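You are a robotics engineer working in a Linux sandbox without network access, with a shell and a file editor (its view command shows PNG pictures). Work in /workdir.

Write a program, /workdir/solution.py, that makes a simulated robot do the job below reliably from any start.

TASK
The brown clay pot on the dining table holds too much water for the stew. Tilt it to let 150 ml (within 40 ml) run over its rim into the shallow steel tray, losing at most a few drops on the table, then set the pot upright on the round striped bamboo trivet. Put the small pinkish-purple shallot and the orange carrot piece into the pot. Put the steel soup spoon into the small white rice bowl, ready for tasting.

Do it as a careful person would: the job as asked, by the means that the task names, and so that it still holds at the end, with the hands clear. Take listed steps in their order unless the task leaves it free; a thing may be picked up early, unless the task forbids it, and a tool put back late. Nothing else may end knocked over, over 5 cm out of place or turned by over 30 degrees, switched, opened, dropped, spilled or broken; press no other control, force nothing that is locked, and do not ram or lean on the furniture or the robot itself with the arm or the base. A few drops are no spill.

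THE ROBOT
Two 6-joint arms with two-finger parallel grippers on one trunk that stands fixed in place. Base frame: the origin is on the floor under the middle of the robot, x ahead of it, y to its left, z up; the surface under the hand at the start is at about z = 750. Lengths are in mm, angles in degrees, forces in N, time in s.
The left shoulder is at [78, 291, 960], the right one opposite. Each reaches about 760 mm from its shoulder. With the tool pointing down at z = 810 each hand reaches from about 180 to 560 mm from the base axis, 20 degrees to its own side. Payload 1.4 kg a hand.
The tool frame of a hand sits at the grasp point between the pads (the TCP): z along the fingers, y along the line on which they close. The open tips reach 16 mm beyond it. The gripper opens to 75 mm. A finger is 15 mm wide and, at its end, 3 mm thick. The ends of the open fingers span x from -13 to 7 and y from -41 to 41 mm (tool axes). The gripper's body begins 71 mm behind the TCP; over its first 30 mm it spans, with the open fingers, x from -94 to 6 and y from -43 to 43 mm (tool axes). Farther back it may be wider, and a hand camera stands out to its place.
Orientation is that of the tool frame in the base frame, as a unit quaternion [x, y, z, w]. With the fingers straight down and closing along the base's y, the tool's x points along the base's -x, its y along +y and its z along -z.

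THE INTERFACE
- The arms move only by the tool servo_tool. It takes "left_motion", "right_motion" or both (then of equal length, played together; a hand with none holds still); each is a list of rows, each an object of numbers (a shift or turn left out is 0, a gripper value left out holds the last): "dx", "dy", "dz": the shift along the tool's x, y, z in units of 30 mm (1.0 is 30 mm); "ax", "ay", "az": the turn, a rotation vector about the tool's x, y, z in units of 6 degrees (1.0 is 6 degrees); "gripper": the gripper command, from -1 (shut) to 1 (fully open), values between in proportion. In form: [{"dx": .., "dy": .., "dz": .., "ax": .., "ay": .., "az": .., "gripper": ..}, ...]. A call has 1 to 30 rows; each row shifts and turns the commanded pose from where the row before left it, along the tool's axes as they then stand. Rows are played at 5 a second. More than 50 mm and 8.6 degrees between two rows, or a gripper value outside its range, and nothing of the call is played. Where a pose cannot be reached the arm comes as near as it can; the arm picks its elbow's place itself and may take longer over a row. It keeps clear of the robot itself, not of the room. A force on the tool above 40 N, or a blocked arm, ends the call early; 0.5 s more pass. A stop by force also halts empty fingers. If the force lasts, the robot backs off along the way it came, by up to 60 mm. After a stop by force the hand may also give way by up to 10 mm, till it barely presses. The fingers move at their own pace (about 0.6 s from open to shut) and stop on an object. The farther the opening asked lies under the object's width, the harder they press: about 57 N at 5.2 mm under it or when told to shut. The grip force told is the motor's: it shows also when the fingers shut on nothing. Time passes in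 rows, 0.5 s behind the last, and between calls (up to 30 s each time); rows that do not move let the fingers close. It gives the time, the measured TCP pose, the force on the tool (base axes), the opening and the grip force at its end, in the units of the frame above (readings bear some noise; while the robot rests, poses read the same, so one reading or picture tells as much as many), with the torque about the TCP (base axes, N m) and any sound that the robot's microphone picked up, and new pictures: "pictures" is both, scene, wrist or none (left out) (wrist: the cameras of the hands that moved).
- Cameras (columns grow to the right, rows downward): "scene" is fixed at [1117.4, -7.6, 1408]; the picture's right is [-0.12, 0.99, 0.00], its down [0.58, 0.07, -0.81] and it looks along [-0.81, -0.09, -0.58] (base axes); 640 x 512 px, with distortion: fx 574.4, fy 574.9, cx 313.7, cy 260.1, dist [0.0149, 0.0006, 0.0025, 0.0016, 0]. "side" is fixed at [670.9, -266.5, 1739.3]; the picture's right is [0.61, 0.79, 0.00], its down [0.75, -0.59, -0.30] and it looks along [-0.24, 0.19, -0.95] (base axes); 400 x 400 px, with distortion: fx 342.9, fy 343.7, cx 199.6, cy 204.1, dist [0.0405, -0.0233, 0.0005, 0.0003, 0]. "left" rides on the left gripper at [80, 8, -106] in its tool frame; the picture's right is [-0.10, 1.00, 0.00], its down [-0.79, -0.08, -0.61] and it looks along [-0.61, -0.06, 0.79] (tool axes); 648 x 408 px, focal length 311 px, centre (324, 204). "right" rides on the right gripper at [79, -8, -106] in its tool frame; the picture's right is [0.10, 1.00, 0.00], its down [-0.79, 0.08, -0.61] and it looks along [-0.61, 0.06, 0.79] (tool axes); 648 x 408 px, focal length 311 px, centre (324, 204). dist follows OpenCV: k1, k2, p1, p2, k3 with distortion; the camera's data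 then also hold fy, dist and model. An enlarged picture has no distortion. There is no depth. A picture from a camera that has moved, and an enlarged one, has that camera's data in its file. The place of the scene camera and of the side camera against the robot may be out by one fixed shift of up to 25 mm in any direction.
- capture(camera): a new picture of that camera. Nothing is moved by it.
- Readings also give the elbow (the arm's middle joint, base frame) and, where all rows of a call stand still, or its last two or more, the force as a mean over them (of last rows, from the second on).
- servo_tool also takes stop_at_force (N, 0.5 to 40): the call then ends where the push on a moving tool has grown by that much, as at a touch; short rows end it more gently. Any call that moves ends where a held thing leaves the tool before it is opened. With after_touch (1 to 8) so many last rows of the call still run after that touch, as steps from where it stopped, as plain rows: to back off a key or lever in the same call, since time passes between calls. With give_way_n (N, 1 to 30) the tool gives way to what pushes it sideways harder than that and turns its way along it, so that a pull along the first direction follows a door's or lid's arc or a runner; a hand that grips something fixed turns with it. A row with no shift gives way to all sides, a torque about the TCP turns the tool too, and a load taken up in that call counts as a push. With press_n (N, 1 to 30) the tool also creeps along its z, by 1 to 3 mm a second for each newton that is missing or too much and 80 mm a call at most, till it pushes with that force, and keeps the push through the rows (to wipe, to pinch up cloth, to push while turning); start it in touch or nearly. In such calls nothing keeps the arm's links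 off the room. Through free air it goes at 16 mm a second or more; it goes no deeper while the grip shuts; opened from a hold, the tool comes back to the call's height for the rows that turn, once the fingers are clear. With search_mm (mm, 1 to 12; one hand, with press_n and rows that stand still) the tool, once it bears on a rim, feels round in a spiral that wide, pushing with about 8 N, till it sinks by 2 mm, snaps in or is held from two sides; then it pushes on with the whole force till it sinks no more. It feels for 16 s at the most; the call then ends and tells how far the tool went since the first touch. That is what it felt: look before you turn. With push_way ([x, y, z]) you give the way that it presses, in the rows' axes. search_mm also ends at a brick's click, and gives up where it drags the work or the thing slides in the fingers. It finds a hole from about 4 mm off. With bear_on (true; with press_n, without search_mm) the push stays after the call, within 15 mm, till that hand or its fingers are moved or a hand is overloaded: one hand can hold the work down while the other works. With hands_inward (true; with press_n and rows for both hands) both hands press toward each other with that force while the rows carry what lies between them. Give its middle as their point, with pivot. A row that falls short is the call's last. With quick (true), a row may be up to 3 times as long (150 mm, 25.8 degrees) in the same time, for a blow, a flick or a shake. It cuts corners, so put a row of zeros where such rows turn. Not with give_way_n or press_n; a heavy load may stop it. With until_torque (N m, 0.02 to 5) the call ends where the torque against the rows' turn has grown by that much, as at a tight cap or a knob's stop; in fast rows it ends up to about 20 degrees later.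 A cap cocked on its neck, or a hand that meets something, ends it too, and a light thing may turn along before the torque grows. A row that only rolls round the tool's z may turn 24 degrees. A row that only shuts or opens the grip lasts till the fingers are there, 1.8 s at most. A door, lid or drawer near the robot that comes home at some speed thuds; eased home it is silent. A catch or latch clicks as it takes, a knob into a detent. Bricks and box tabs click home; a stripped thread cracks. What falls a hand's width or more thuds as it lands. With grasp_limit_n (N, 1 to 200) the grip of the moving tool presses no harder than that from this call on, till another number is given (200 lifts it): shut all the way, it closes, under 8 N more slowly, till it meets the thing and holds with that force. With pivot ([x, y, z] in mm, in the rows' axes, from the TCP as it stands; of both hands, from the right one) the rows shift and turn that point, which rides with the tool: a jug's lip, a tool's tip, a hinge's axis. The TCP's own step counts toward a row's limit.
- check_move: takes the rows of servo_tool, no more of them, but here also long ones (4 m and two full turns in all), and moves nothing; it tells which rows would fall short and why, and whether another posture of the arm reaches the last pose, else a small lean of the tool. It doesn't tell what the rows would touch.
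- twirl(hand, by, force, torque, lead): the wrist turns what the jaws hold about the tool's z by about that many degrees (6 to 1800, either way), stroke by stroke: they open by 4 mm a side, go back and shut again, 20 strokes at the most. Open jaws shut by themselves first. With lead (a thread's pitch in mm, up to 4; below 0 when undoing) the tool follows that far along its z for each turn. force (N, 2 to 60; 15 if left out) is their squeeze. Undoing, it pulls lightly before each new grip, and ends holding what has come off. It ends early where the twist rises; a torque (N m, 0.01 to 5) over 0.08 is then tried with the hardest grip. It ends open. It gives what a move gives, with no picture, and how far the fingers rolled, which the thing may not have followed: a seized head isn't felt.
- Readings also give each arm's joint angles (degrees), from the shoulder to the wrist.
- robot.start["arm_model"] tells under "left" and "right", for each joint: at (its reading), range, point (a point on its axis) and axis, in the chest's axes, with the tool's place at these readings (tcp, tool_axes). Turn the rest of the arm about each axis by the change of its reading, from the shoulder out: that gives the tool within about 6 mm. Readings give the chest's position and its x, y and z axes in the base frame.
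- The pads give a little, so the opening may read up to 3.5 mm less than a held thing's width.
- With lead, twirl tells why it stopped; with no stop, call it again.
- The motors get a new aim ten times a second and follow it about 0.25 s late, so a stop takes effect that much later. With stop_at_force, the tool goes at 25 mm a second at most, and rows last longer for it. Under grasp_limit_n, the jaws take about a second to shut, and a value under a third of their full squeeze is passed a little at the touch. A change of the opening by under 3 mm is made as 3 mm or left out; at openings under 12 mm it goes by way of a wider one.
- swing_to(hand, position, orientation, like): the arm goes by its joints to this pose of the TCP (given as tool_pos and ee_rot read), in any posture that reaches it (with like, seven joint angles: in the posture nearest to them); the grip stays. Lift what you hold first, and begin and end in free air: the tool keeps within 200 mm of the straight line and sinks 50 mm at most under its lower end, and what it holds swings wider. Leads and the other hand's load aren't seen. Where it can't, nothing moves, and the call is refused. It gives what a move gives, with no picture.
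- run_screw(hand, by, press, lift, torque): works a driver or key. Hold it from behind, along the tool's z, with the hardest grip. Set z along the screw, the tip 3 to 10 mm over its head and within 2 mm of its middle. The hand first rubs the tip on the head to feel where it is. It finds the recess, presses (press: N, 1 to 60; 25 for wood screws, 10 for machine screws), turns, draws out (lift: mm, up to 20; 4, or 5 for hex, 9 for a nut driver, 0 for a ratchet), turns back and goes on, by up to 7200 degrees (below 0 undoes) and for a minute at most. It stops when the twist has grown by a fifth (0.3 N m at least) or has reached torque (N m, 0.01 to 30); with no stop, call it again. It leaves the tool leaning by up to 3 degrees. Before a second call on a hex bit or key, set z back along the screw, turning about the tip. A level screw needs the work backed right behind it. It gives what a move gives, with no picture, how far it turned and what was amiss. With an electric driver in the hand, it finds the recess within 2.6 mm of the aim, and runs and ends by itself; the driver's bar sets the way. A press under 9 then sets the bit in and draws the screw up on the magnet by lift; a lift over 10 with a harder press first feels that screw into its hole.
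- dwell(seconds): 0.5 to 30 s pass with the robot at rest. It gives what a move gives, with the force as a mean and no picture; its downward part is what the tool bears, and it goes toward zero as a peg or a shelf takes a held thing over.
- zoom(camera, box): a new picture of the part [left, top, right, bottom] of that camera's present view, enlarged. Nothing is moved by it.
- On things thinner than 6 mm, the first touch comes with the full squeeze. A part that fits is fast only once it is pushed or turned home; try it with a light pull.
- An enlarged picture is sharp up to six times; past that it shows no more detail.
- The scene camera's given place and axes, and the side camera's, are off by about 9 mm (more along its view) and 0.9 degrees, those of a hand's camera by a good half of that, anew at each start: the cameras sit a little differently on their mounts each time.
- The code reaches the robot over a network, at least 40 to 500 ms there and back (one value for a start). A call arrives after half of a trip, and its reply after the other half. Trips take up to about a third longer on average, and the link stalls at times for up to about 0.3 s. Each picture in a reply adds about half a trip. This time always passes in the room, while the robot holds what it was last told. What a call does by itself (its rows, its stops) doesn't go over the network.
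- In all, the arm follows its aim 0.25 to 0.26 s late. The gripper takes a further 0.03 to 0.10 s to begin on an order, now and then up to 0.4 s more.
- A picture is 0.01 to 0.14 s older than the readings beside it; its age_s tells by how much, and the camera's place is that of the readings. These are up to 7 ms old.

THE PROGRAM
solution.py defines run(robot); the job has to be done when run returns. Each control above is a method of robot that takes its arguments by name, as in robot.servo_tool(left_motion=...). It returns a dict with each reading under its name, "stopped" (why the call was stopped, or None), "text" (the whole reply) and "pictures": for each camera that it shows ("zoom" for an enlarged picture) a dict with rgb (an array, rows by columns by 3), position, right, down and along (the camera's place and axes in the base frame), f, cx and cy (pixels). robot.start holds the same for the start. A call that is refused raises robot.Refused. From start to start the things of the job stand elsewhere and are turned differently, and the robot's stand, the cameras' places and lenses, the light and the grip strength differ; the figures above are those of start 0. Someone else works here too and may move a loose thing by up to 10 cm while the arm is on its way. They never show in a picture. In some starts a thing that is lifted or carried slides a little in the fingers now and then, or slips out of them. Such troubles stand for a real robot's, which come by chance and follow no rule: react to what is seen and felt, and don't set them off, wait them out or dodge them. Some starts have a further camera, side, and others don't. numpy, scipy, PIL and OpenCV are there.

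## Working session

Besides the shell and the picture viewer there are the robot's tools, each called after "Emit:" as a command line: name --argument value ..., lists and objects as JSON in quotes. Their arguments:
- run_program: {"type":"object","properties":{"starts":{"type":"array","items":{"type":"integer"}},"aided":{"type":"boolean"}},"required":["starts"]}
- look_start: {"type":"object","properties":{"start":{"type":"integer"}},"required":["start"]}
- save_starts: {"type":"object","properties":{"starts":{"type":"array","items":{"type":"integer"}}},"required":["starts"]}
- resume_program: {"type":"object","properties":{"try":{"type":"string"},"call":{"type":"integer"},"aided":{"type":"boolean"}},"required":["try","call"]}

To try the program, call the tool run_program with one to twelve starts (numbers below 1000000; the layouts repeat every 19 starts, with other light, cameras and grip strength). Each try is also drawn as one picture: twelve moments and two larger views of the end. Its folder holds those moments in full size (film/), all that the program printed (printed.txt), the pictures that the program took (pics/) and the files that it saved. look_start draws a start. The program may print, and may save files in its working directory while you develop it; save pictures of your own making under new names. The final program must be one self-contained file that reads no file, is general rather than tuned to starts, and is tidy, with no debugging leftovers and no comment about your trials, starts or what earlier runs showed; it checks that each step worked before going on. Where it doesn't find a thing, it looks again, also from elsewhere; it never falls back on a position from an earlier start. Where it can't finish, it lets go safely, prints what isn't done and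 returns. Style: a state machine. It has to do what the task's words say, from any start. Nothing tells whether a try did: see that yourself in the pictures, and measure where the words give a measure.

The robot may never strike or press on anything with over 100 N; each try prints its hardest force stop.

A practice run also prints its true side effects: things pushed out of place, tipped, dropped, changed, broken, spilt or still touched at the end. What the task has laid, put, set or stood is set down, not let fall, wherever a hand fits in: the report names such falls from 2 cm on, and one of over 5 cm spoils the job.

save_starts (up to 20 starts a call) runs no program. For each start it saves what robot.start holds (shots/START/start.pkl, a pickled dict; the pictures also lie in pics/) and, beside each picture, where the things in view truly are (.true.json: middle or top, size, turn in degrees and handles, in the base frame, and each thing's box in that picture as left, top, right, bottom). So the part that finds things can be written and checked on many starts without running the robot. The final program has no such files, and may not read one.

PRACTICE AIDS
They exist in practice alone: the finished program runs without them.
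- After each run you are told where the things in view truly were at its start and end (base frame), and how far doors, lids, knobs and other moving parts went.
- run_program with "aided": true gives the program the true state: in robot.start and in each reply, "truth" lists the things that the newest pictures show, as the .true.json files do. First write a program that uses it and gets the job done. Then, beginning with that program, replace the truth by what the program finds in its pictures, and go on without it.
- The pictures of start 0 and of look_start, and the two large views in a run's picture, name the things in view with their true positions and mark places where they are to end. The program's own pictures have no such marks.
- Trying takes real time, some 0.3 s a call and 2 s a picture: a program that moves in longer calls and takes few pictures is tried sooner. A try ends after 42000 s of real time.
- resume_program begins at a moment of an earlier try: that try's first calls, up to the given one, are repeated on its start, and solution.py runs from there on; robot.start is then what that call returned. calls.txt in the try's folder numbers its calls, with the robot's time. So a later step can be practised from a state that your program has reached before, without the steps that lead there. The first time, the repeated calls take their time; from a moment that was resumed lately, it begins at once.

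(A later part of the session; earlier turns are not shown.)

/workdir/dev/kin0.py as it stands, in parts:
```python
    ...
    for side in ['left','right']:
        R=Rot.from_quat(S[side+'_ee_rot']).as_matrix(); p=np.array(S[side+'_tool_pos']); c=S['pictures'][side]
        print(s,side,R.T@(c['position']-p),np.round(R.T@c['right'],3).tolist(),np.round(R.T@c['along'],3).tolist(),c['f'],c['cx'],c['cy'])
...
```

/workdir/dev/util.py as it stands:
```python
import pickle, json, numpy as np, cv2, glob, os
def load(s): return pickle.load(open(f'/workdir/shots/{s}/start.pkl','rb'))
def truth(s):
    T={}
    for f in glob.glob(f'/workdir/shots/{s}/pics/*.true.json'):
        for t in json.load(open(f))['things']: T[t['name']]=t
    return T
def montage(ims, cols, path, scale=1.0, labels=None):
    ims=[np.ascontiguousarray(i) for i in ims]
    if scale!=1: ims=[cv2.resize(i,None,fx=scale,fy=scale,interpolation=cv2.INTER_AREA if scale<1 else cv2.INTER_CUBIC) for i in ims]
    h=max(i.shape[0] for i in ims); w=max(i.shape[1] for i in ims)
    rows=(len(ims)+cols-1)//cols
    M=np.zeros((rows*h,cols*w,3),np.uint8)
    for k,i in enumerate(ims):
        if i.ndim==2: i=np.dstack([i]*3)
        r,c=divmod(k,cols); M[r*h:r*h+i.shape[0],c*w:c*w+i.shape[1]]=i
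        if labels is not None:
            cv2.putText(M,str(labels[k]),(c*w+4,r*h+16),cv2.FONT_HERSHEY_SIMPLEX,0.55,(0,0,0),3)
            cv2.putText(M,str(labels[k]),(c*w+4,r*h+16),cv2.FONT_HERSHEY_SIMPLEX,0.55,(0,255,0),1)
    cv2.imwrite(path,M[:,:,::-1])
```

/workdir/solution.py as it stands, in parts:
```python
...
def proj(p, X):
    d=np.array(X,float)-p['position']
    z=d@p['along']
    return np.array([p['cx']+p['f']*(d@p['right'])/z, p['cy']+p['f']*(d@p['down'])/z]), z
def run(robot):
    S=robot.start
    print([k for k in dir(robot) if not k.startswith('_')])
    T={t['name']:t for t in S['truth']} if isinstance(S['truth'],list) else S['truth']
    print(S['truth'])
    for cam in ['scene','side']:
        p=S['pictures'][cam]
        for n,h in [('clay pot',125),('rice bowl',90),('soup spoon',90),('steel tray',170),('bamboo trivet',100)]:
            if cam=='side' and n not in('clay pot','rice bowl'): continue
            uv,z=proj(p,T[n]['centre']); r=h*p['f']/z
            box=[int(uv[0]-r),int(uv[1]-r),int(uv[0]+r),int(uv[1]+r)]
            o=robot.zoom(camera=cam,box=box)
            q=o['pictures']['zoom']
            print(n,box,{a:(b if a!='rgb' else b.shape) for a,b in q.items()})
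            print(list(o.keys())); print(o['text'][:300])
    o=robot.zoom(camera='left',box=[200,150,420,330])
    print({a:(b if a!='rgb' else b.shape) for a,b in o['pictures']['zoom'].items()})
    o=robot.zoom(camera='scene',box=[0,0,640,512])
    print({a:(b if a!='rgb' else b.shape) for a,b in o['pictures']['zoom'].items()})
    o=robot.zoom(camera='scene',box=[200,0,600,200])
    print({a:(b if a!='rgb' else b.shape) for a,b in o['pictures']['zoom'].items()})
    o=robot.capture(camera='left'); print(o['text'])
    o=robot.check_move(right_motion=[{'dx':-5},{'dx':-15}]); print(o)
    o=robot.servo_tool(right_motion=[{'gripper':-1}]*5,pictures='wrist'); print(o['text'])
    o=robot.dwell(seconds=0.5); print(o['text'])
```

View /workdir/view/a.png

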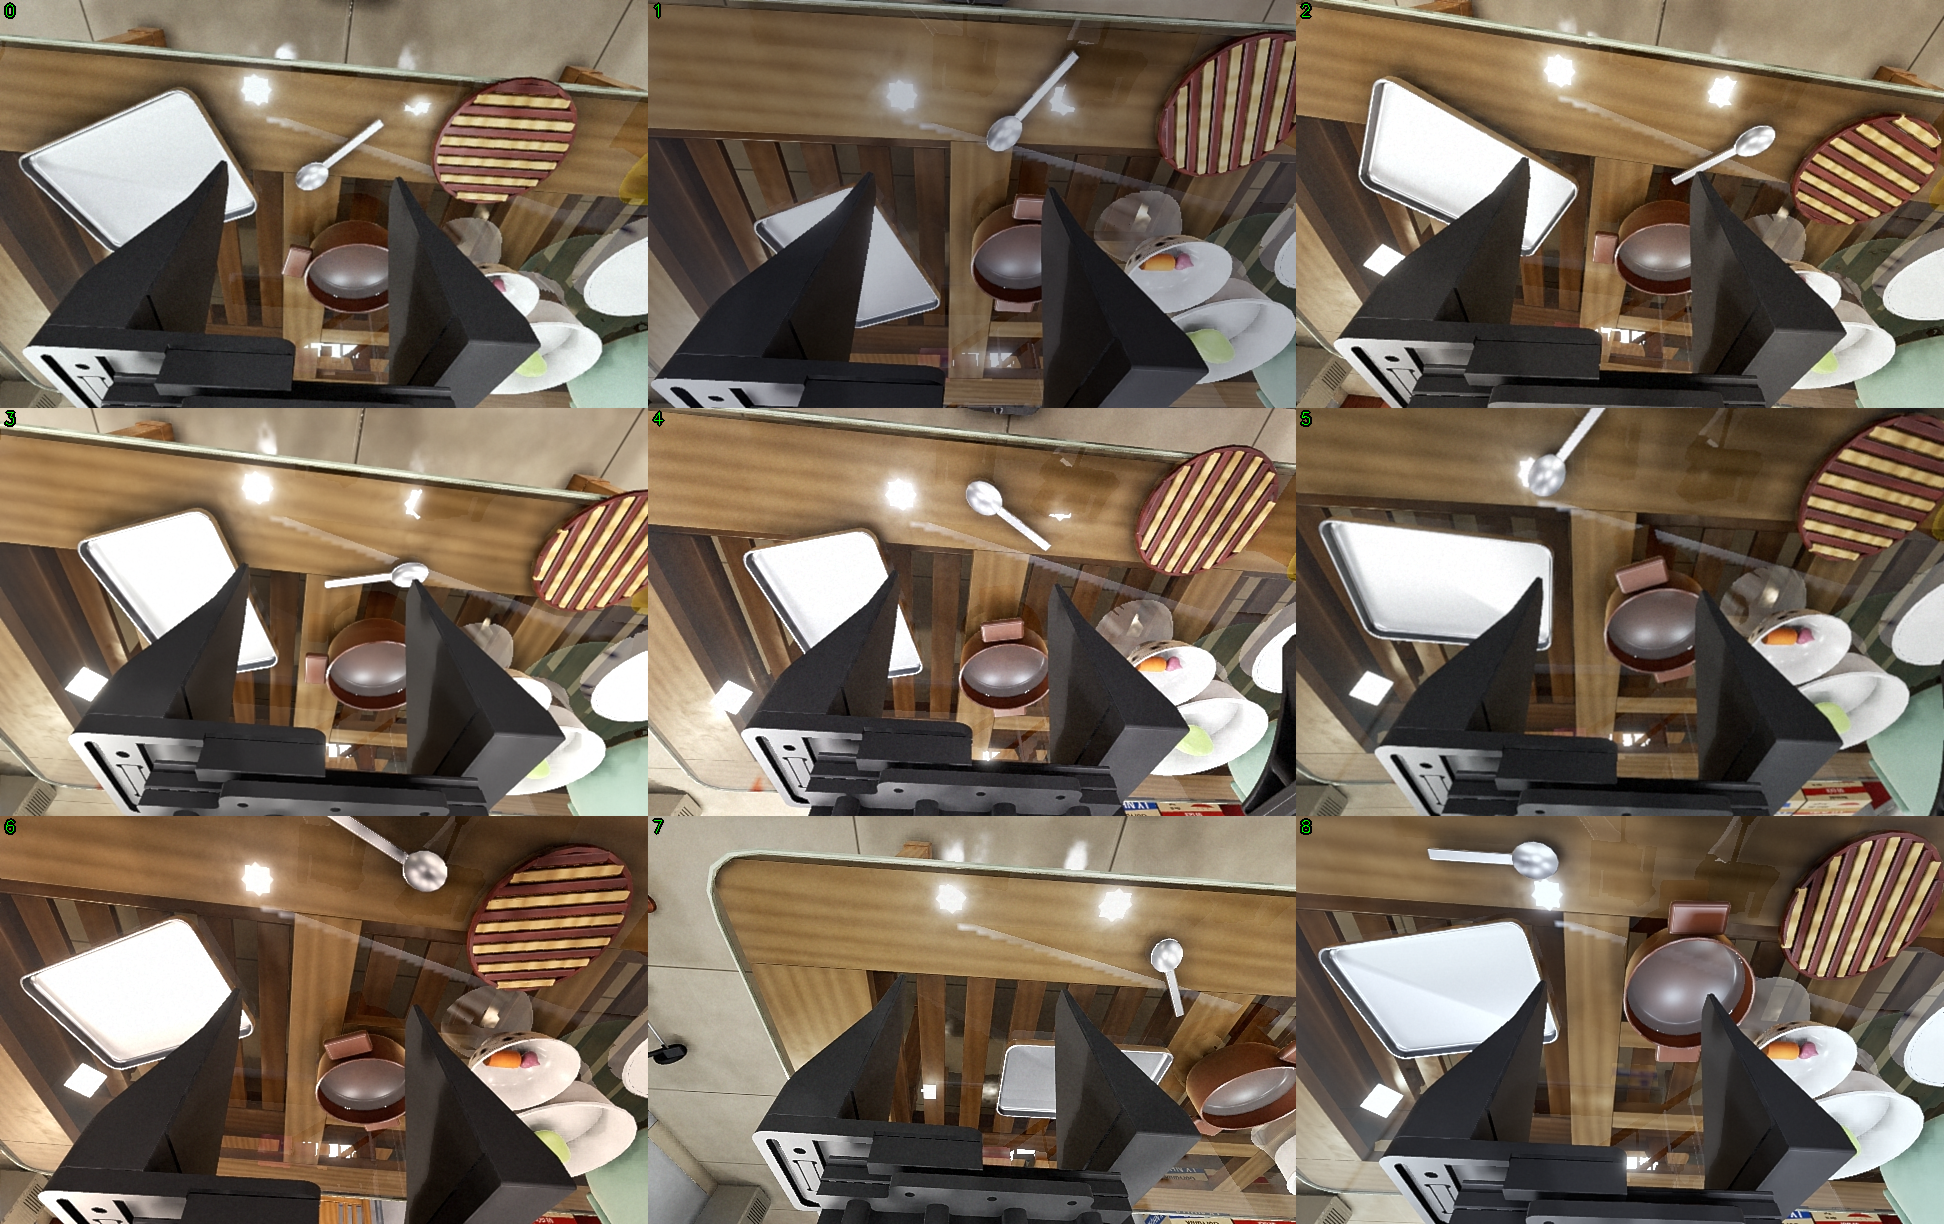

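```bash
cd /workdir/dev; cat > core0.py <<'E'
import numpy as np, cv2, time, pickle
from scipy.spatial.transform import Rotation as Rot
np.set_printoptions(precision=2,suppress=True,linewidth=170)
UP=np.array([0,0,1.0])
SIGN={'left':-1,'right':1}
def rv(v): return Rot.from_rotvec(np.radians(v)).as_matrix()
def logr(R): return np.degrees(Rot.from_matrix(R).as_rotvec())
def rx(a): return rv([a,0,0])
def ry(a): return rv([0,a,0])
def rz(a): return rv([0,0,a])
def T(R,p):
    M=np.eye(4); M[:3,:3]=R; M[:3,3]=p; return M
def inv(M): return T(M[:3,:3].T,-M[:3,:3].T@M[:3,3])
def down(yaw,lean=0,side=0): return rz(yaw)@ry(180-lean)@rx(side)
LO=np.array([-148,-88,2,-88,2,-118.]); HI=np.array([173,118,175,88,178,118.])
def ik(side,M):
    s=SIGN[side]; R=M[...,:3,:3]; W=M[...,:3,3]-R@np.array([44,0,166.3])-np.array([60,-300*s,960])
    az=np.arctan2(W[...,1],W[...,0]); c,sn=np.cos(az),np.sin(az)
    r0=c[...,None]*R[...,0,:]+sn[...,None]*R[...,1,:]; r1=-sn[...,None]*R[...,0,:]+c[...,None]*R[...,1,:]
    b=-np.arcsin(np.clip(r1[...,2],-1,1)); t=np.arctan2(r0[...,2],R[...,2,2])%(2*np.pi); roll=np.arctan2(r1[...,0],r1[...,1])
    r=np.hypot(W[...,0],W[...,1])-20-74*np.sin(t); h=W[...,2]-74*np.cos(t); d=np.hypot(r,h)
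    e=np.arccos(np.clip((d*d-264**2-252.25**2)/(2*264*252.25),-1,1))
    q2=np.arctan2(r,h)-np.arctan2(252.25*np.sin(e),264+252.25*np.cos(e)); q3=e+np.radians(13.76)
    return np.degrees(np.stack([s*az,q2,q3,t-q2-q3,np.pi/2+s*b,s*roll],-1)),516.25-d
def fk(side,q):
    s=SIGN[side]; t=q[1]+q[2]+q[3]; d=lambda a: np.array([np.sin(np.radians(a)),0,np.cos(np.radians(a))])
    W=rz(s*q[0])@(np.array([20,0,0])+264*d(q[1])+252.25*d(q[1]+q[2]-13.76)+74*d(t))+[60,-300*s,960]
    R=rz(s*q[0])@ry(t)@rx(s*(q[4]-90))@rz(s*q[5])
    return T(R,W+R@[44,0,166.3])
def proj(p,X):
    d=np.asarray(X,float)-p['position']; z=d@p['along']
    x,y=(d@p['right'])/z,(d@p['down'])/z
    if 'dist' in p:
        k1,k2,p1,p2,k3=p['dist']; r2=x*x+y*y; g=1+k1*r2+k2*r2*r2
        x,y=x*g+2*p1*x*y+p2*(r2+2*x*x),y*g+p1*(r2+2*y*y)+2*p2*x*y
    return np.stack([p['cx']+p['f']*x,p['cy']+p.get('fy',p['f'])*y],-1),z
class Rig:
    def __init__(s,robot): s.r=robot; s.o=dict(robot.start); s.n=0; s.log=[]; s.cmd={a:s.pose(a) for a in SIGN}
    def take(s,o):
        s.o.update({k:v for k,v in o.items() if k!='pictures'}); return o
    def pose(s,a): return T(Rot.from_quat(s.o[a+'_ee_rot']).as_matrix(),s.o[a+'_tool_pos'])
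    def q(s,a): return np.delete(s.o[a+'_joint angles'],2)
    def rows(s,A,poses):
        out=[]
        for B in poses:
            D=inv(A)@B; d=D[:3,3]/30; w=logr(D[:3,:3])/6; A=B
            out.append(dict(dx=d[0],dy=d[1],dz=d[2],ax=w[0],ay=w[1],az=w[2]))
        return [{k:float(v) for k,v in r.items()} for r in out]
    def line(s,A,B,mm=25,deg=5,ease=True):
        w=logr(A[:3,:3].T@B[:3,:3]); d=B[:3,3]-A[:3,3]
        n=int(np.ceil(max(np.linalg.norm(d)/mm,np.linalg.norm(w)/deg,0.01)*(1.5 if ease else 1)))
        u=np.arange(1,n+1)/n
        if ease: u=u*u*(3-2*u)
        return [T(A[:3,:3]@rv(w*k),A[:3,3]+d*k) for k in u]
    def go(s,a,B,mm=25,deg=5,hold=1,ease=True,grip=None,**kw):
        A=s.pose(a); rows=s.rows(A,s.line(A,B,mm,deg,ease))+[{'dx':0.0}]*hold
        if grip is not None: rows[0]=dict(rows[0],gripper=grip/37.5-1)
        for i in range(0,len(rows),30):
            o=s.take(s.r.servo_tool(**{a+'_motion':rows[i:i+30]},**kw))
            if o['stopped']: print('STOPPED',o['stopped']); break
        s.rep(a,B); return o
    def grip(s,a,w,n=4,**kw):
        o=s.take(s.r.servo_tool(**{a+'_motion':[{'gripper':w/37.5-1}]*n},**kw)); s.rep(a); return o
    def rep(s,a,B=None):
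        P=s.pose(a); e='' if B is None else f' err {P[:3,3]-B[:3,3]} {logr(P[:3,:3]@B[:3,:3].T)}'
        print(f"t{s.o['time_s']} {a} {P[:3,3]}{e} q {s.q(a)} F {s.o[a+'_wrist_force']} M {s.o[a+'_torque']} w {s.o[a+'_width']} g {s.o[a+'_grip_force']}")
    def keep(s,tag,p,o):
        s.n+=1
        rec=dict(p,tag=tag,truth=o.get('truth'),poses={a:s.pose(a) for a in SIGN},q={a:s.q(a) for a in SIGN},width={a:s.o[a+'_width'] for a in SIGN})
        pickle.dump(rec,open(f'p{s.n:03d}_{tag}.pkl','wb')); return p
    def cap(s,cam,tag=''):
        o=s.r.capture(camera=cam); return s.keep(cam+tag,o['pictures'][cam],o)
    def zoom(s,cam,X,h,tag=''):
        p=s.r.start['pictures'][cam] if cam in s.r.start.get('pictures',{}) else s.__dict__.setdefault('c'+cam,None) or s.cap(cam)
        s.__dict__['c'+cam]=p
        uv,z=proj(p,X); r=h*p['f']/z; H,W=p['rgb'].shape[:2]
        o=s.r.zoom(camera=cam,box=[int(max(0,uv[0]-r)),int(max(0,uv[1]-r)),int(min(W,uv[0]+r)),int(min(H,uv[1]+r))])
        return s.keep('z'+cam+tag,o['pictures']['zoom'],o)
E
cat > exp1.py <<'E'
def run(robot):
    g=Rig(robot); a='right'
    print(fk(a,g.q(a))-g.pose(a)); print(ik(a,g.pose(a)),g.q(a)); print(ik('left',g.pose('left')),g.q('left'))
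    g.go('left',T(down(20),[280,400,1000]))
    B=T(down(0),[420,-200,930])
    g.go(a,B)
    for k in range(3):
        g.take(robot.servo_tool(right_motion=[{'dx':0.0}]*3)); g.rep(a,B)
    for k in range(3): g.go(a,B)
    for k in range(5):
        g.take(robot.servo_tool(right_motion=[{'dz':2/30}]+[{'dx':0.0}]*2)); g.rep(a,B)
    for k in range(5):
        g.take(robot.servo_tool(right_motion=[{'dz':-2/30}]+[{'dx':0.0}]*2)); g.rep(a,B)
    for k in range(5):
        g.take(robot.servo_tool(right_motion=[{'dy':2/30}]+[{'dx':0.0}]*2)); g.rep(a,B)
    # gripper shape
    g.go(a,T(down(0,-20),[400,-280,860])); g.zoom('scene',g.pose(a)@[-20,0,-50,1]@np.eye(4)[:,:3],130,'shape')
    g.go(a,T(down(90,0,-25),[430,-280,860])); g.zoom('scene',g.pose(a)@[-20,0,-50,1]@np.eye(4)[:,:3],130,'shape')
    g.grip(a,0); g.zoom('scene',g.pose(a)@[0,0,-20,1]@np.eye(4)[:,:3],70,'shape')
    g.go(a,T(down(0,25),[470,-280,860])); g.zoom('scene',g.pose(a)@[0,0,-20,1]@np.eye(4)[:,:3],70,'shape'); g.cap(a)
    g.grip(a,40);g.zoom('scene',g.pose(a)@[0,0,-20,1]@np.eye(4)[:,:3],100,'shape'); g.cap(a)
    g.grip(a,75); g.cap(a)
    # pot views
    for yaw,lean,p in [(0,0,[470,-20,920]),(30,0,[460,-70,900]),(-50,0,[480,-60,880]),(-50,0,[480,-60,840]),(110,0,[480,-40,880]),(30,20,[500,-40,900]),(30,-20,[440,-70,900])]:
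        B=T(down(yaw,lean),p); print(ik(a,B)); g.go(a,B); g.go(a,B); g.cap(a,'pot'); g.zoom('scene',[510,-40,830],130,'pot')
E
cat core0.py exp1.py > ../solution.py
```

```text
(no output)
```

Emit:
run_program --starts '[0]' --aided true

```text
start 0: the program ran to its end; ended at 109 s after 67 calls; force stops 0; side effects: none; picture: runs/003_start0/film.png
truly, at the start (base frame, mm): clay pot middle [539.0, -16.0, 780.0], turned 78.0 degrees; steel tray middle [429.0, -312.0, 759.0], turned -64.0 degrees; bamboo trivet middle [340.0, 140.0, 754.0], turned 1.0 degrees; shallot middle [566.0, 220.0, 778.0], turned 79.0 degrees; carrot piece middle [570.0, 179.0, 775.0], turned 90.0 degrees; soup spoon middle [368.0, -60.0, 754.0], turned -45.0 degrees; rice bowl middle [570.0, 190.0, 782.0], turned 90.0 degrees; yellow mango middle [370.0, 400.0, 778.0], turned 160.0 degrees
truly, at the end (base frame, mm): clay pot middle [539.0, -16.0, 780.0], turned 78.0 degrees; steel tray middle [429.0, -312.0, 759.0], turned -64.0 degrees; bamboo trivet middle [340.0, 140.0, 754.0], turned 1.0 degrees; shallot middle [566.0, 220.0, 778.0], turned 79.0 degrees; carrot piece middle [570.0, 179.0, 775.0], turned 90.0 degrees; soup spoon middle [368.0, -60.0, 754.0], turned -45.0 degrees; rice bowl middle [570.0, 190.0, 782.0], turned 90.0 degrees; yellow mango middle [370.0, 400.0, 778.0], turned 160.0 degrees; dinner plate middle [530.0, 470.0, 760.0], turned 90.0 degrees; yellow mango middle [360.0, 680.0, 778.0], turned 100.0 degrees; knotted fruit bag middle [493.0, 670.0, 790.0], turned 89.0 degrees
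74.9 g 0.1
(array([29.91, 69.62, 13.76, 96.62, 90.  , -0.09]), np.float64(-1.5643987206465226))
t72.1 right [451.3 -72.5 894.2] err [-8.7 -2.5 -5.8] [ 0.37 -0.49 -7.16] q [29.5 58.1 37.5 83.8 89.9  6.7] F [3.8, 2.4, -1.1] M [0.18, -0.41, -0.04] w 74.9 g 0.0
t73.4 right [449.6 -73.8 894.6] err [-10.4  -3.8  -5.4] [ 0.17 -0.19 -5.76] q [29.6 57.8 38.1 83.9 89.9  5.4] F [5.7, 2.9, 0.1] M [0.16, -0.38, -0.04] w 74.9 g 0.1
(array([24.71, 57.16, 42.71, 80.13, 90.  , 74.71]), np.float64(16.378233270735223))
t80.3 right [467.  -61.8 886. ] err [-13.   -1.8   6. ] [-1.04  2.38  1.48] q [25.2 57.1 41.7 83.8 89.9 73.7] F [-4.5, -2.2, -1.9] M [0.07, -0.1, 0.03] w 74.9 g 0.1
t81.7 right [477.  -61.6 877.8] err [-3.  -1.6 -2.2] [-0.33  0.91 -0.16] q [24.7 57.3 43.1 80.6 89.9 74.9] F [3.8, 3.0, 0.4] M [-0.01, 0.06, 0.03] w 74.9 g 0.0
(array([24.71, 57.32, 51.5 , 71.18, 90.  , 74.71]), np.float64(27.734101412209384))
t84.6 right [480.1 -59.8 840.4] err [0.1 0.2 0.4] [-0.05 -0.1  -0.05] q [24.7 57.3 51.5 71.2 90.1 74.9] F [2.4, 0.2, 0.7] M [0.02, 0.06, -0.02] w 74.9 g 0.3
t86.1 right [480.1 -59.8 840.5] err [0.1 0.2 0.5] [-0.05 -0.1  -0.05] q [24.7 57.2 51.5 71.2 90.1 74.9] F [2.2, 1.3, -0.1] M [-0.01, 0.03, -0.01] w 74.9 g 0.0
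(array([ 36.65,  63.4 ,  30.75,  85.85,  90.  , -73.35]), np.float64(5.661810199230786))
t93.8 right [509.2 -44.3 841.1] err [ 29.2  -4.3 -38.9] [  10.14   -1.98 -101.02] q [28.  72.2 21.4 77.3 90.  19.3] F [-13.4, -7.3, -5.9] M [0.6, -1.09, -0.03] w 74.9 g 0.0
t97.3 right [506.7 -43.1 841.1] err [ 26.7  -3.1 -38.9] [  9.98  -2.12 -93.86] q [28.7 72.2 21.5 77.3 89.6 12.8] F [-10.3, -6.2, -5.7] M [0.56, -1.09, -0.03] w 74.9 g 0.0
(array([30.6 , 48.61, 53.71, 57.68, 90.2 ,  0.56]), np.float64(31.044883508545297))
t100.8 right [476.2 -54.1 907.8] err [-23.8 -14.1   7.8] [-4.2   7.8   0.47] q [30.5 52.9 43.5 72.6 89.7  0.1] F [10.6, 6.9, 3.3] M [-0.07, 0.01, -0.04] w 74.9 g 0.0
t102.6 right [498.3 -40.2 902.9] err [-1.7 -0.2  2.9] [ 0.21 -0.12  0.41] q [30.6 47.9 54.3 57.6 90.   0.3] F [4.6, 2.7, -0.2] M [-0.02, 0.02, -0.01] w 74.9 g 0.0
(array([ 30.97,  74.61,  13.76, 111.63,  89.67,   0.91]), np.float64(-51.81863272196949))
t105.9 right [503.2 -34.8 916.8] err [63.2 35.2 16.8] [ 18.1  -30.48   0.22] q [30.8 63.4 21.4 79.7 89.8  0.5] F [-8.5, -5.5, -2.4] M [0.45, -0.78, -0.01] w 74.9 g 0.0
t107.4 right [507.6 -31.5 907.4] err [67.6 38.5  7.4] [ 18.19 -30.82   0.26] q [30.9 64.7 21.1 78.3 89.9  0.6] F [-6.8, -5.0, -5.6] M [0.6, -1.06, 0.0] w 74.9 g 0.0
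```

```bash
cd /workdir; head -48 runs/003_start0/printed.txt; ls runs/003_start0; cd dev; cat >> util.py <<'E'
def recs(run,pat='*'):
    return [dict(pickle.load(open(f,'rb')),file=os.path.basename(f)) for f in sorted(glob.glob(f'/workdir/runs/{run}*/p[0-9]*{pat}*.pkl'))]
E
python3 -c "
from util import *
r=recs('003'); print([x['file'] for x in r])
montage([x['rgb'] for x in r[:8]],3,'../view/a.png',labels=[x['file'] for x in r[:8]])
montage([x['rgb'] for x in r[8:17]],3,'../view/b.png',labels=[x['file'] for x in r[8:17]])
"
```

```text
[[ 0.    0.    0.    0.32]
 [ 0.    0.    0.    0.12]
 [-0.    0.    0.    0.39]
 [ 0.    0.    0.    0.  ]]
(array([41.91, 12.5 , 85.21, 81.96, 90.14, 41.68]), np.float64(97.08113860910618)) [41.9 12.5 85.1 82.  90.2 41.8]
(array([26.79,  8.67, 89.79, 81.49, 90.41, 26.79]), np.float64(109.4717590712226)) [26.8  8.6 89.9 81.4 90.4 26.8]
t4.0 left [278.4 398.5 999.1] err [-1.6 -1.5 -0.9] [0.09 0.13 0.04] q [-23.5   2.7  97.5  80.   90.2  -3.5] F [-2.5, -1.7, -1.4] M [0.04, 0.02, 0.01] w 74.9 g 0.0
t7.7 right [ 418.8 -199.3  931.6] err [-1.2  0.7  1.6] [-0.23 -0.34 -0.  ] q [14.2 32.4 73.7 73.5 90.3 14.1] F [-6.0, -1.8, -1.6] M [-0.04, -0.04, -0.06] w 74.9 g 0.0
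t9.2 right [ 418.9 -199.3  931.6] err [-1.1  0.7  1.6] [-0.23 -0.34 -0.  ] q [14.2 32.4 73.7 73.5 90.3 14.1] F [-6.1, -0.3, -1.0] M [-0.03, -0.06, -0.06] w 74.9 g 0.0
t10.8 right [ 419.2 -199.2  931.4] err [-0.8  0.8  1.4] [-0.23 -0.34 -0.  ] q [14.2 32.6 73.6 73.5 90.3 14.1] F [-8.6, -2.1, -3.0] M [-0.02, -0.07, 0.0] w 74.9 g 0.1
t12.3 right [ 419.3 -199.3  931.5] err [-0.7  0.7  1.5] [-0.23 -0.46 -0.  ] q [14.1 32.6 73.6 73.5 90.3 14.1] F [-5.1, -1.2, -2.5] M [-0.05, -0.04, -0.06] w 74.9 g 0.0
t13.6 right [ 420.5 -199.7  930.4] err [0.5 0.3 0.4] [ 0.    0.   -0.11] q [13.9 33.3 72.8 74.  90.  14. ] F [-3.5, 0.2, 0.4] M [-0.04, -0.04, -0.06] w 74.9 g 0.0
t14.9 right [ 420.7 -200.   930.4] err [0.7 0.  0.4] [ 0.    0.   -0.11] q [13.9 33.3 72.8 74.  90.  14. ] F [-0.2, -0.1, 0.8] M [-0.04, -0.04, -0.01] w 74.9 g 0.1
t16.3 right [ 420.7 -200.1  929.5] err [ 0.7 -0.1 -0.5] [ 0.    0.   -0.11] q [13.9 33.3 73.  73.7 90.  14. ] F [1.4, 0.1, 1.6] M [-0.06, 0.01, -0.07] w 74.9 g 0.0
t17.8 right [ 419.8 -200.2  927.5] err [-0.2 -0.2 -2.5] [-0.11  0.23 -0.11] q [13.9 33.3 73.5 73.5 90.  14. ] F [2.4, 0.8, 1.5] M [-0.08, -0.01, -0.02] w 74.9 g 0.1
t19.3 right [ 419.4 -200.5  925.1] err [-0.6 -0.5 -4.9] [-0.11  0.34 -0.11] q [13.8 33.3 74.  73.  90.  14. ] F [1.6, 0.9, 1.0] M [-0.03, 0.04, -0.03] w 74.9 g 0.1
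t20.8 right [ 419.9 -200.4  923.8] err [-0.1 -0.4 -6.2] [-0.11  0.11 -0.11] q [13.8 33.3 74.2 72.6 90.  14. ] F [2.8, 0.7, 1.6] M [-0.02, 0.01, 0.0] w 74.9 g 0.0
t22.4 right [ 420.  -201.   921.5] err [ 0.  -1.  -8.5] [ 0.    0.11 -0.11] q [13.8 33.3 74.7 72.1 90.  13.9] F [1.2, 0.9, 1.7] M [-0.04, 0.04, -0.02] w 74.9 g 0.1
t23.9 right [ 419.4 -201.1  918.8] err [ -0.6  -1.1 -11.2] [-0.11  0.23 -0.11] q [13.8 33.3 75.3 71.6 90.  13.9] F [0.1, 0.8, 0.2] M [-0.03, 0.03, -0.03] w 74.9 g 0.1
t25.5 right [ 419.1 -201.3  919. ] err [ -0.9  -1.3 -11. ] [-0.11  0.34 -0.11] q [13.8 33.3 75.3 71.7 90.  13.9] F [-0.7, 0.6, -0.6] M [-0.01, -0.05, -0.04] w 74.9 g 0.1
t27.0 right [ 418.9 -201.1  920.5] err [-1.1 -1.1 -9.5] [-0.11  0.34 -0.11] q [13.8 33.3 75.  72.1 90.  13.9] F [-1.6, 0.1, -1.1] M [-0.04, -0.02, -0.01] w 74.9 g 0.1
t28.5 right [ 418.3 -201.3  921.7] err [-1.7 -1.3 -8.3] [-0.11  0.46 -0.11] q [13.8 33.3 74.8 72.4 90.  13.9] F [-3.4, -0.4, -1.4] M [-0.02, -0.05, -0.03] w 74.9 g 0.0
t30.1 right [ 418.  -201.4  923. ] err [-2.  -1.4 -7. ] [-0.23  0.57 -0.11] q [13.8 33.3 74.5 72.8 90.  13.9] F [-3.0, -0.3, -1.0] M [-0.03, -0.07, -0.01] w 74.9 g 0.1
t31.6 right [ 419.  -201.1  926.1] err [-1.  -1.1 -3.9] [-0.11  0.46 -0.11] q [13.7 33.3 73.8 73.3 90.  13.9] F [-2.7, -1.5, -2.3] M [-0.03, -0.05, 0.0] w 74.9 g 0.0
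t33.2 right [ 419.1 -200.2  926.5] err [-0.9 -0.2 -3.5] [-0.11  0.34 -0.  ] q [13.9 33.3 73.7 73.4 90.  13.9] F [-2.0, -0.7, -0.6] M [-0.05, -0.05, 0.03] w 74.9 g 0.0
t34.7 right [ 419.2 -199.2  927.1] err [-0.8  0.8 -2.9] [-0.11  0.34  0.11] q [14.  33.3 73.5 73.4 90.  14. ] F [-3.6, -1.0, -1.9] M [-0.03, -0.02, 0.09] w 74.9 g 0.1
t36.2 right [ 419.9 -198.1  928.4] err [-0.1  1.9 -1.6] [-0.    0.11  0.11] q [14.2 33.3 73.2 73.6 90.  14.1] F [-3.8, -1.4, -2.0] M [-0.01, -0.05, 0.05] w 74.9 g 0.0
t37.7 right [ 419.3 -195.7  928.8] err [-0.7  4.3 -1.2] [-0.    0.11  0.11] q [14.5 33.3 73.1 73.7 90.  14.4] F [-5.0, -2.0, -1.9] M [-0.03, -0.04, 0.03] w 74.9 g 0.0
t39.3 right [ 420.  -194.4  929.6] err [ 0.   5.6 -0.4] [ 0.11 -0.11  0.11] q [14.7 33.3 72.8 73.7 90.  14.6] F [-5.5, -2.1, -2.3] M [-0.03, -0.02, 0.04] w 74.9 g 0.1
t41.8 right [ 399.8 -275.   861.1] err [-0.2  5.   1.1] [ 0.23 -0.3  -0.04] q [ 3.2 48.7 69.2 81.8 88.8  3. ] F [-2.8, 1.0, 0.9] M [0.01, -0.05, -0.05] w 74.9 g 0.1
t46.8 right [ 425.  -281.1  850.8] err [-5.  -1.1 -9.2] [-12.16  -3.28 -31.32] q [  6.7  53.   62.7  85.3  86.5 -50.1] F [3.4, -1.0, 0.1] M [0.0, -0.21, -0.02] w 74.9 g 0.0
t49.7 right [ 425.  -279.9  850.7] q [  6.8  53.   62.7  85.3  86.4 -50.3] F [-4.2, -1.4, -0.9] M [0.05, -0.31, -0.02] w 0.0 g 41.2
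t56.1 right [ 460.1 -279.4  860. ] err [-9.9  0.6  0. ] [0.07 3.1  0.72] q [  3.   22.8 105.4  29.9  90.7   2.1] F [4.3, -0.4, -1.0] M [0.02, 0.05, 0.05] w 0.0 g 41.1
t59.4 right [ 460.5 -279.7  859.9] q [  2.9  22.7 105.4  29.8  90.7   2.2] F [4.2, -0.8, 0.3] M [0.04, 0.05, 0.04] w 39.9 g 0.0
t62.5 right [ 460.2 -279.8  859.9] q [  3.   22.7 105.5  29.8  90.9   2.2] F [1.0, -0.7, -1.4] M [0.01, -0.01, 0.02] w 74.9 g 0.0
(array([31.66, 68.69, 13.76, 97.55, 90.  , 31.66]), np.float64(-34.83989602610984))
t66.7 right [491.5 -55.3 920.3] err [ 21.5 -35.3   0.3] [  2.76 -10.68  -0.11] q [28.1 59.1 28.8 81.4 92.6 28. ] F [-6.4, -4.6, -3.4] M [0.24, -0.6, 0.11] w 74.9 g 0.0
t67.8 right [493.3 -53.1 911.5] err [ 23.3 -33.1  -8.5] [  2.87 -10.1   -0.11] q [28.1 60.6 28.1 81.1 92.2 28. ] F [-12.8, -7.9, -4.4] M [0.37, -0.82, -0.01] w 74.9 g 0.1
(array([29.91, 69.62, 13.76, 96.62, 90.  , -0.09]), np.float64(-1.5643987206465226))
t72.1 right [451.3 -72.5 894.2] err [-8.7 -2.5 -5.8] [ 0.37 -0.49 -7.16] q [29.5 58.1 37.5 83.8 89.9  6.7] F [3.8, 2.4, -1.1] M [0.18, -0.41, -0.04] w 74.9 g 0.0
t73.4 right [449.6 -73.8 894.6] err [-10.4  -3.8  -5.4] [ 0.17 -0.19 -5.76] q [29.6 57.8 38.1 83.9 89.9  5.4] F [5.7, 2.9, 0.1] M [0.16, -0.38, -0.04] w 74.9 g 0.1
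(array([24.71, 57.16, 42.71, 80.13, 90.  , 74.71]), np.float64(16.378233270735223))
t80.3 right [467.  -61.8 886. ] err [-13.   -1.8   6. ] [-1.04  2.38  1.48] q [25.2 57.1 41.7 83.8 89.9 73.7] F [-4.5, -2.2, -1.9] M [0.07, -0.1, 0.03] w 74.9 g 0.1
t81.7 right [477.  -61.6 877.8] err [-3.  -1.6 -2.2] [-0.33  0.91 -0.16] q [24.7 57.3 43.1 80.6 89.9 74.9] F [3.8, 3.0, 0.4] M [-0.01, 0.06, 0.03] w 74.9 g 0.0
(array([24.71, 57.32, 51.5 , 71.18, 90.  , 74.71]), np.float64(27.734101412209384))
t84.6 right [480.1 -59.8 840.4] err [0.1 0.2 0.4] [-0.05 -0.1  -0.05] q [24.7 57.3 51.5 71.2 90.1 74.9] F [2.4, 0.2, 0.7] M [0.02, 0.06, -0.02] w 74.9 g 0.3
t86.1 right [480.1 -59.8 840.5] err [0.1 0.2 0.5] [-0.05 -0.1  -0.05] q [24.7 57.2 51.5 71.2 90.1 74.9] F [2.2, 1.3, -0.1] M [-0.01, 0.03, -0.01] w 74.9 g 0.0
(array([ 36.65,  63.4 ,  30.75,  85.85,  90.  , -73.35]), np.float64(5.661810199230786))
calls.txt
film
film.png
p001_zsceneshape.pkl
p002_zsceneshape.pkl
p003_zsceneshape.pkl
p004_zsceneshape.pkl
p005_right.pkl
p006_zsceneshape.pkl
p007_right.pkl
p008_right.pkl
p009_rightpot.pkl
p010_zscenepot.pkl
p011_rightpot.pkl
p012_zscenepot.pkl
p013_rightpot.pkl
p014_zscenepot.pkl
p015_rightpot.pkl
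p016_zscenepot.pkl
p017_rightpot.pkl
p018_zscenepot.pkl
p019_rightpot.pkl
p020_zscenepot.pkl
p021_rightpot.pkl
p022_zscenepot.pkl
pics
printed.txt
solution.py
['p001_zsceneshape.pkl', 'p002_zsceneshape.pkl', 'p003_zsceneshape.pkl', 'p004_zsceneshape.pkl', 'p005_right.pkl', 'p006_zsceneshape.pkl', 'p007_right.pkl', 'p008_right.pkl', 'p009_rightpot.pkl', 'p010_zscenepot.pkl', 'p011_rightpot.pkl', 'p012_zscenepot.pkl', 'p013_rightpot.pkl', 'p014_zscenepot.pkl', 'p015_rightpot.pkl', 'p016_zscenepot.pkl', 'p017_rightpot.pkl', 'p018_zscenepot.pkl', 'p019_rightpot.pkl', 'p020_zscenepot.pkl', 'p021_rightpot.pkl', 'p022_zscenepot.pkl']
```

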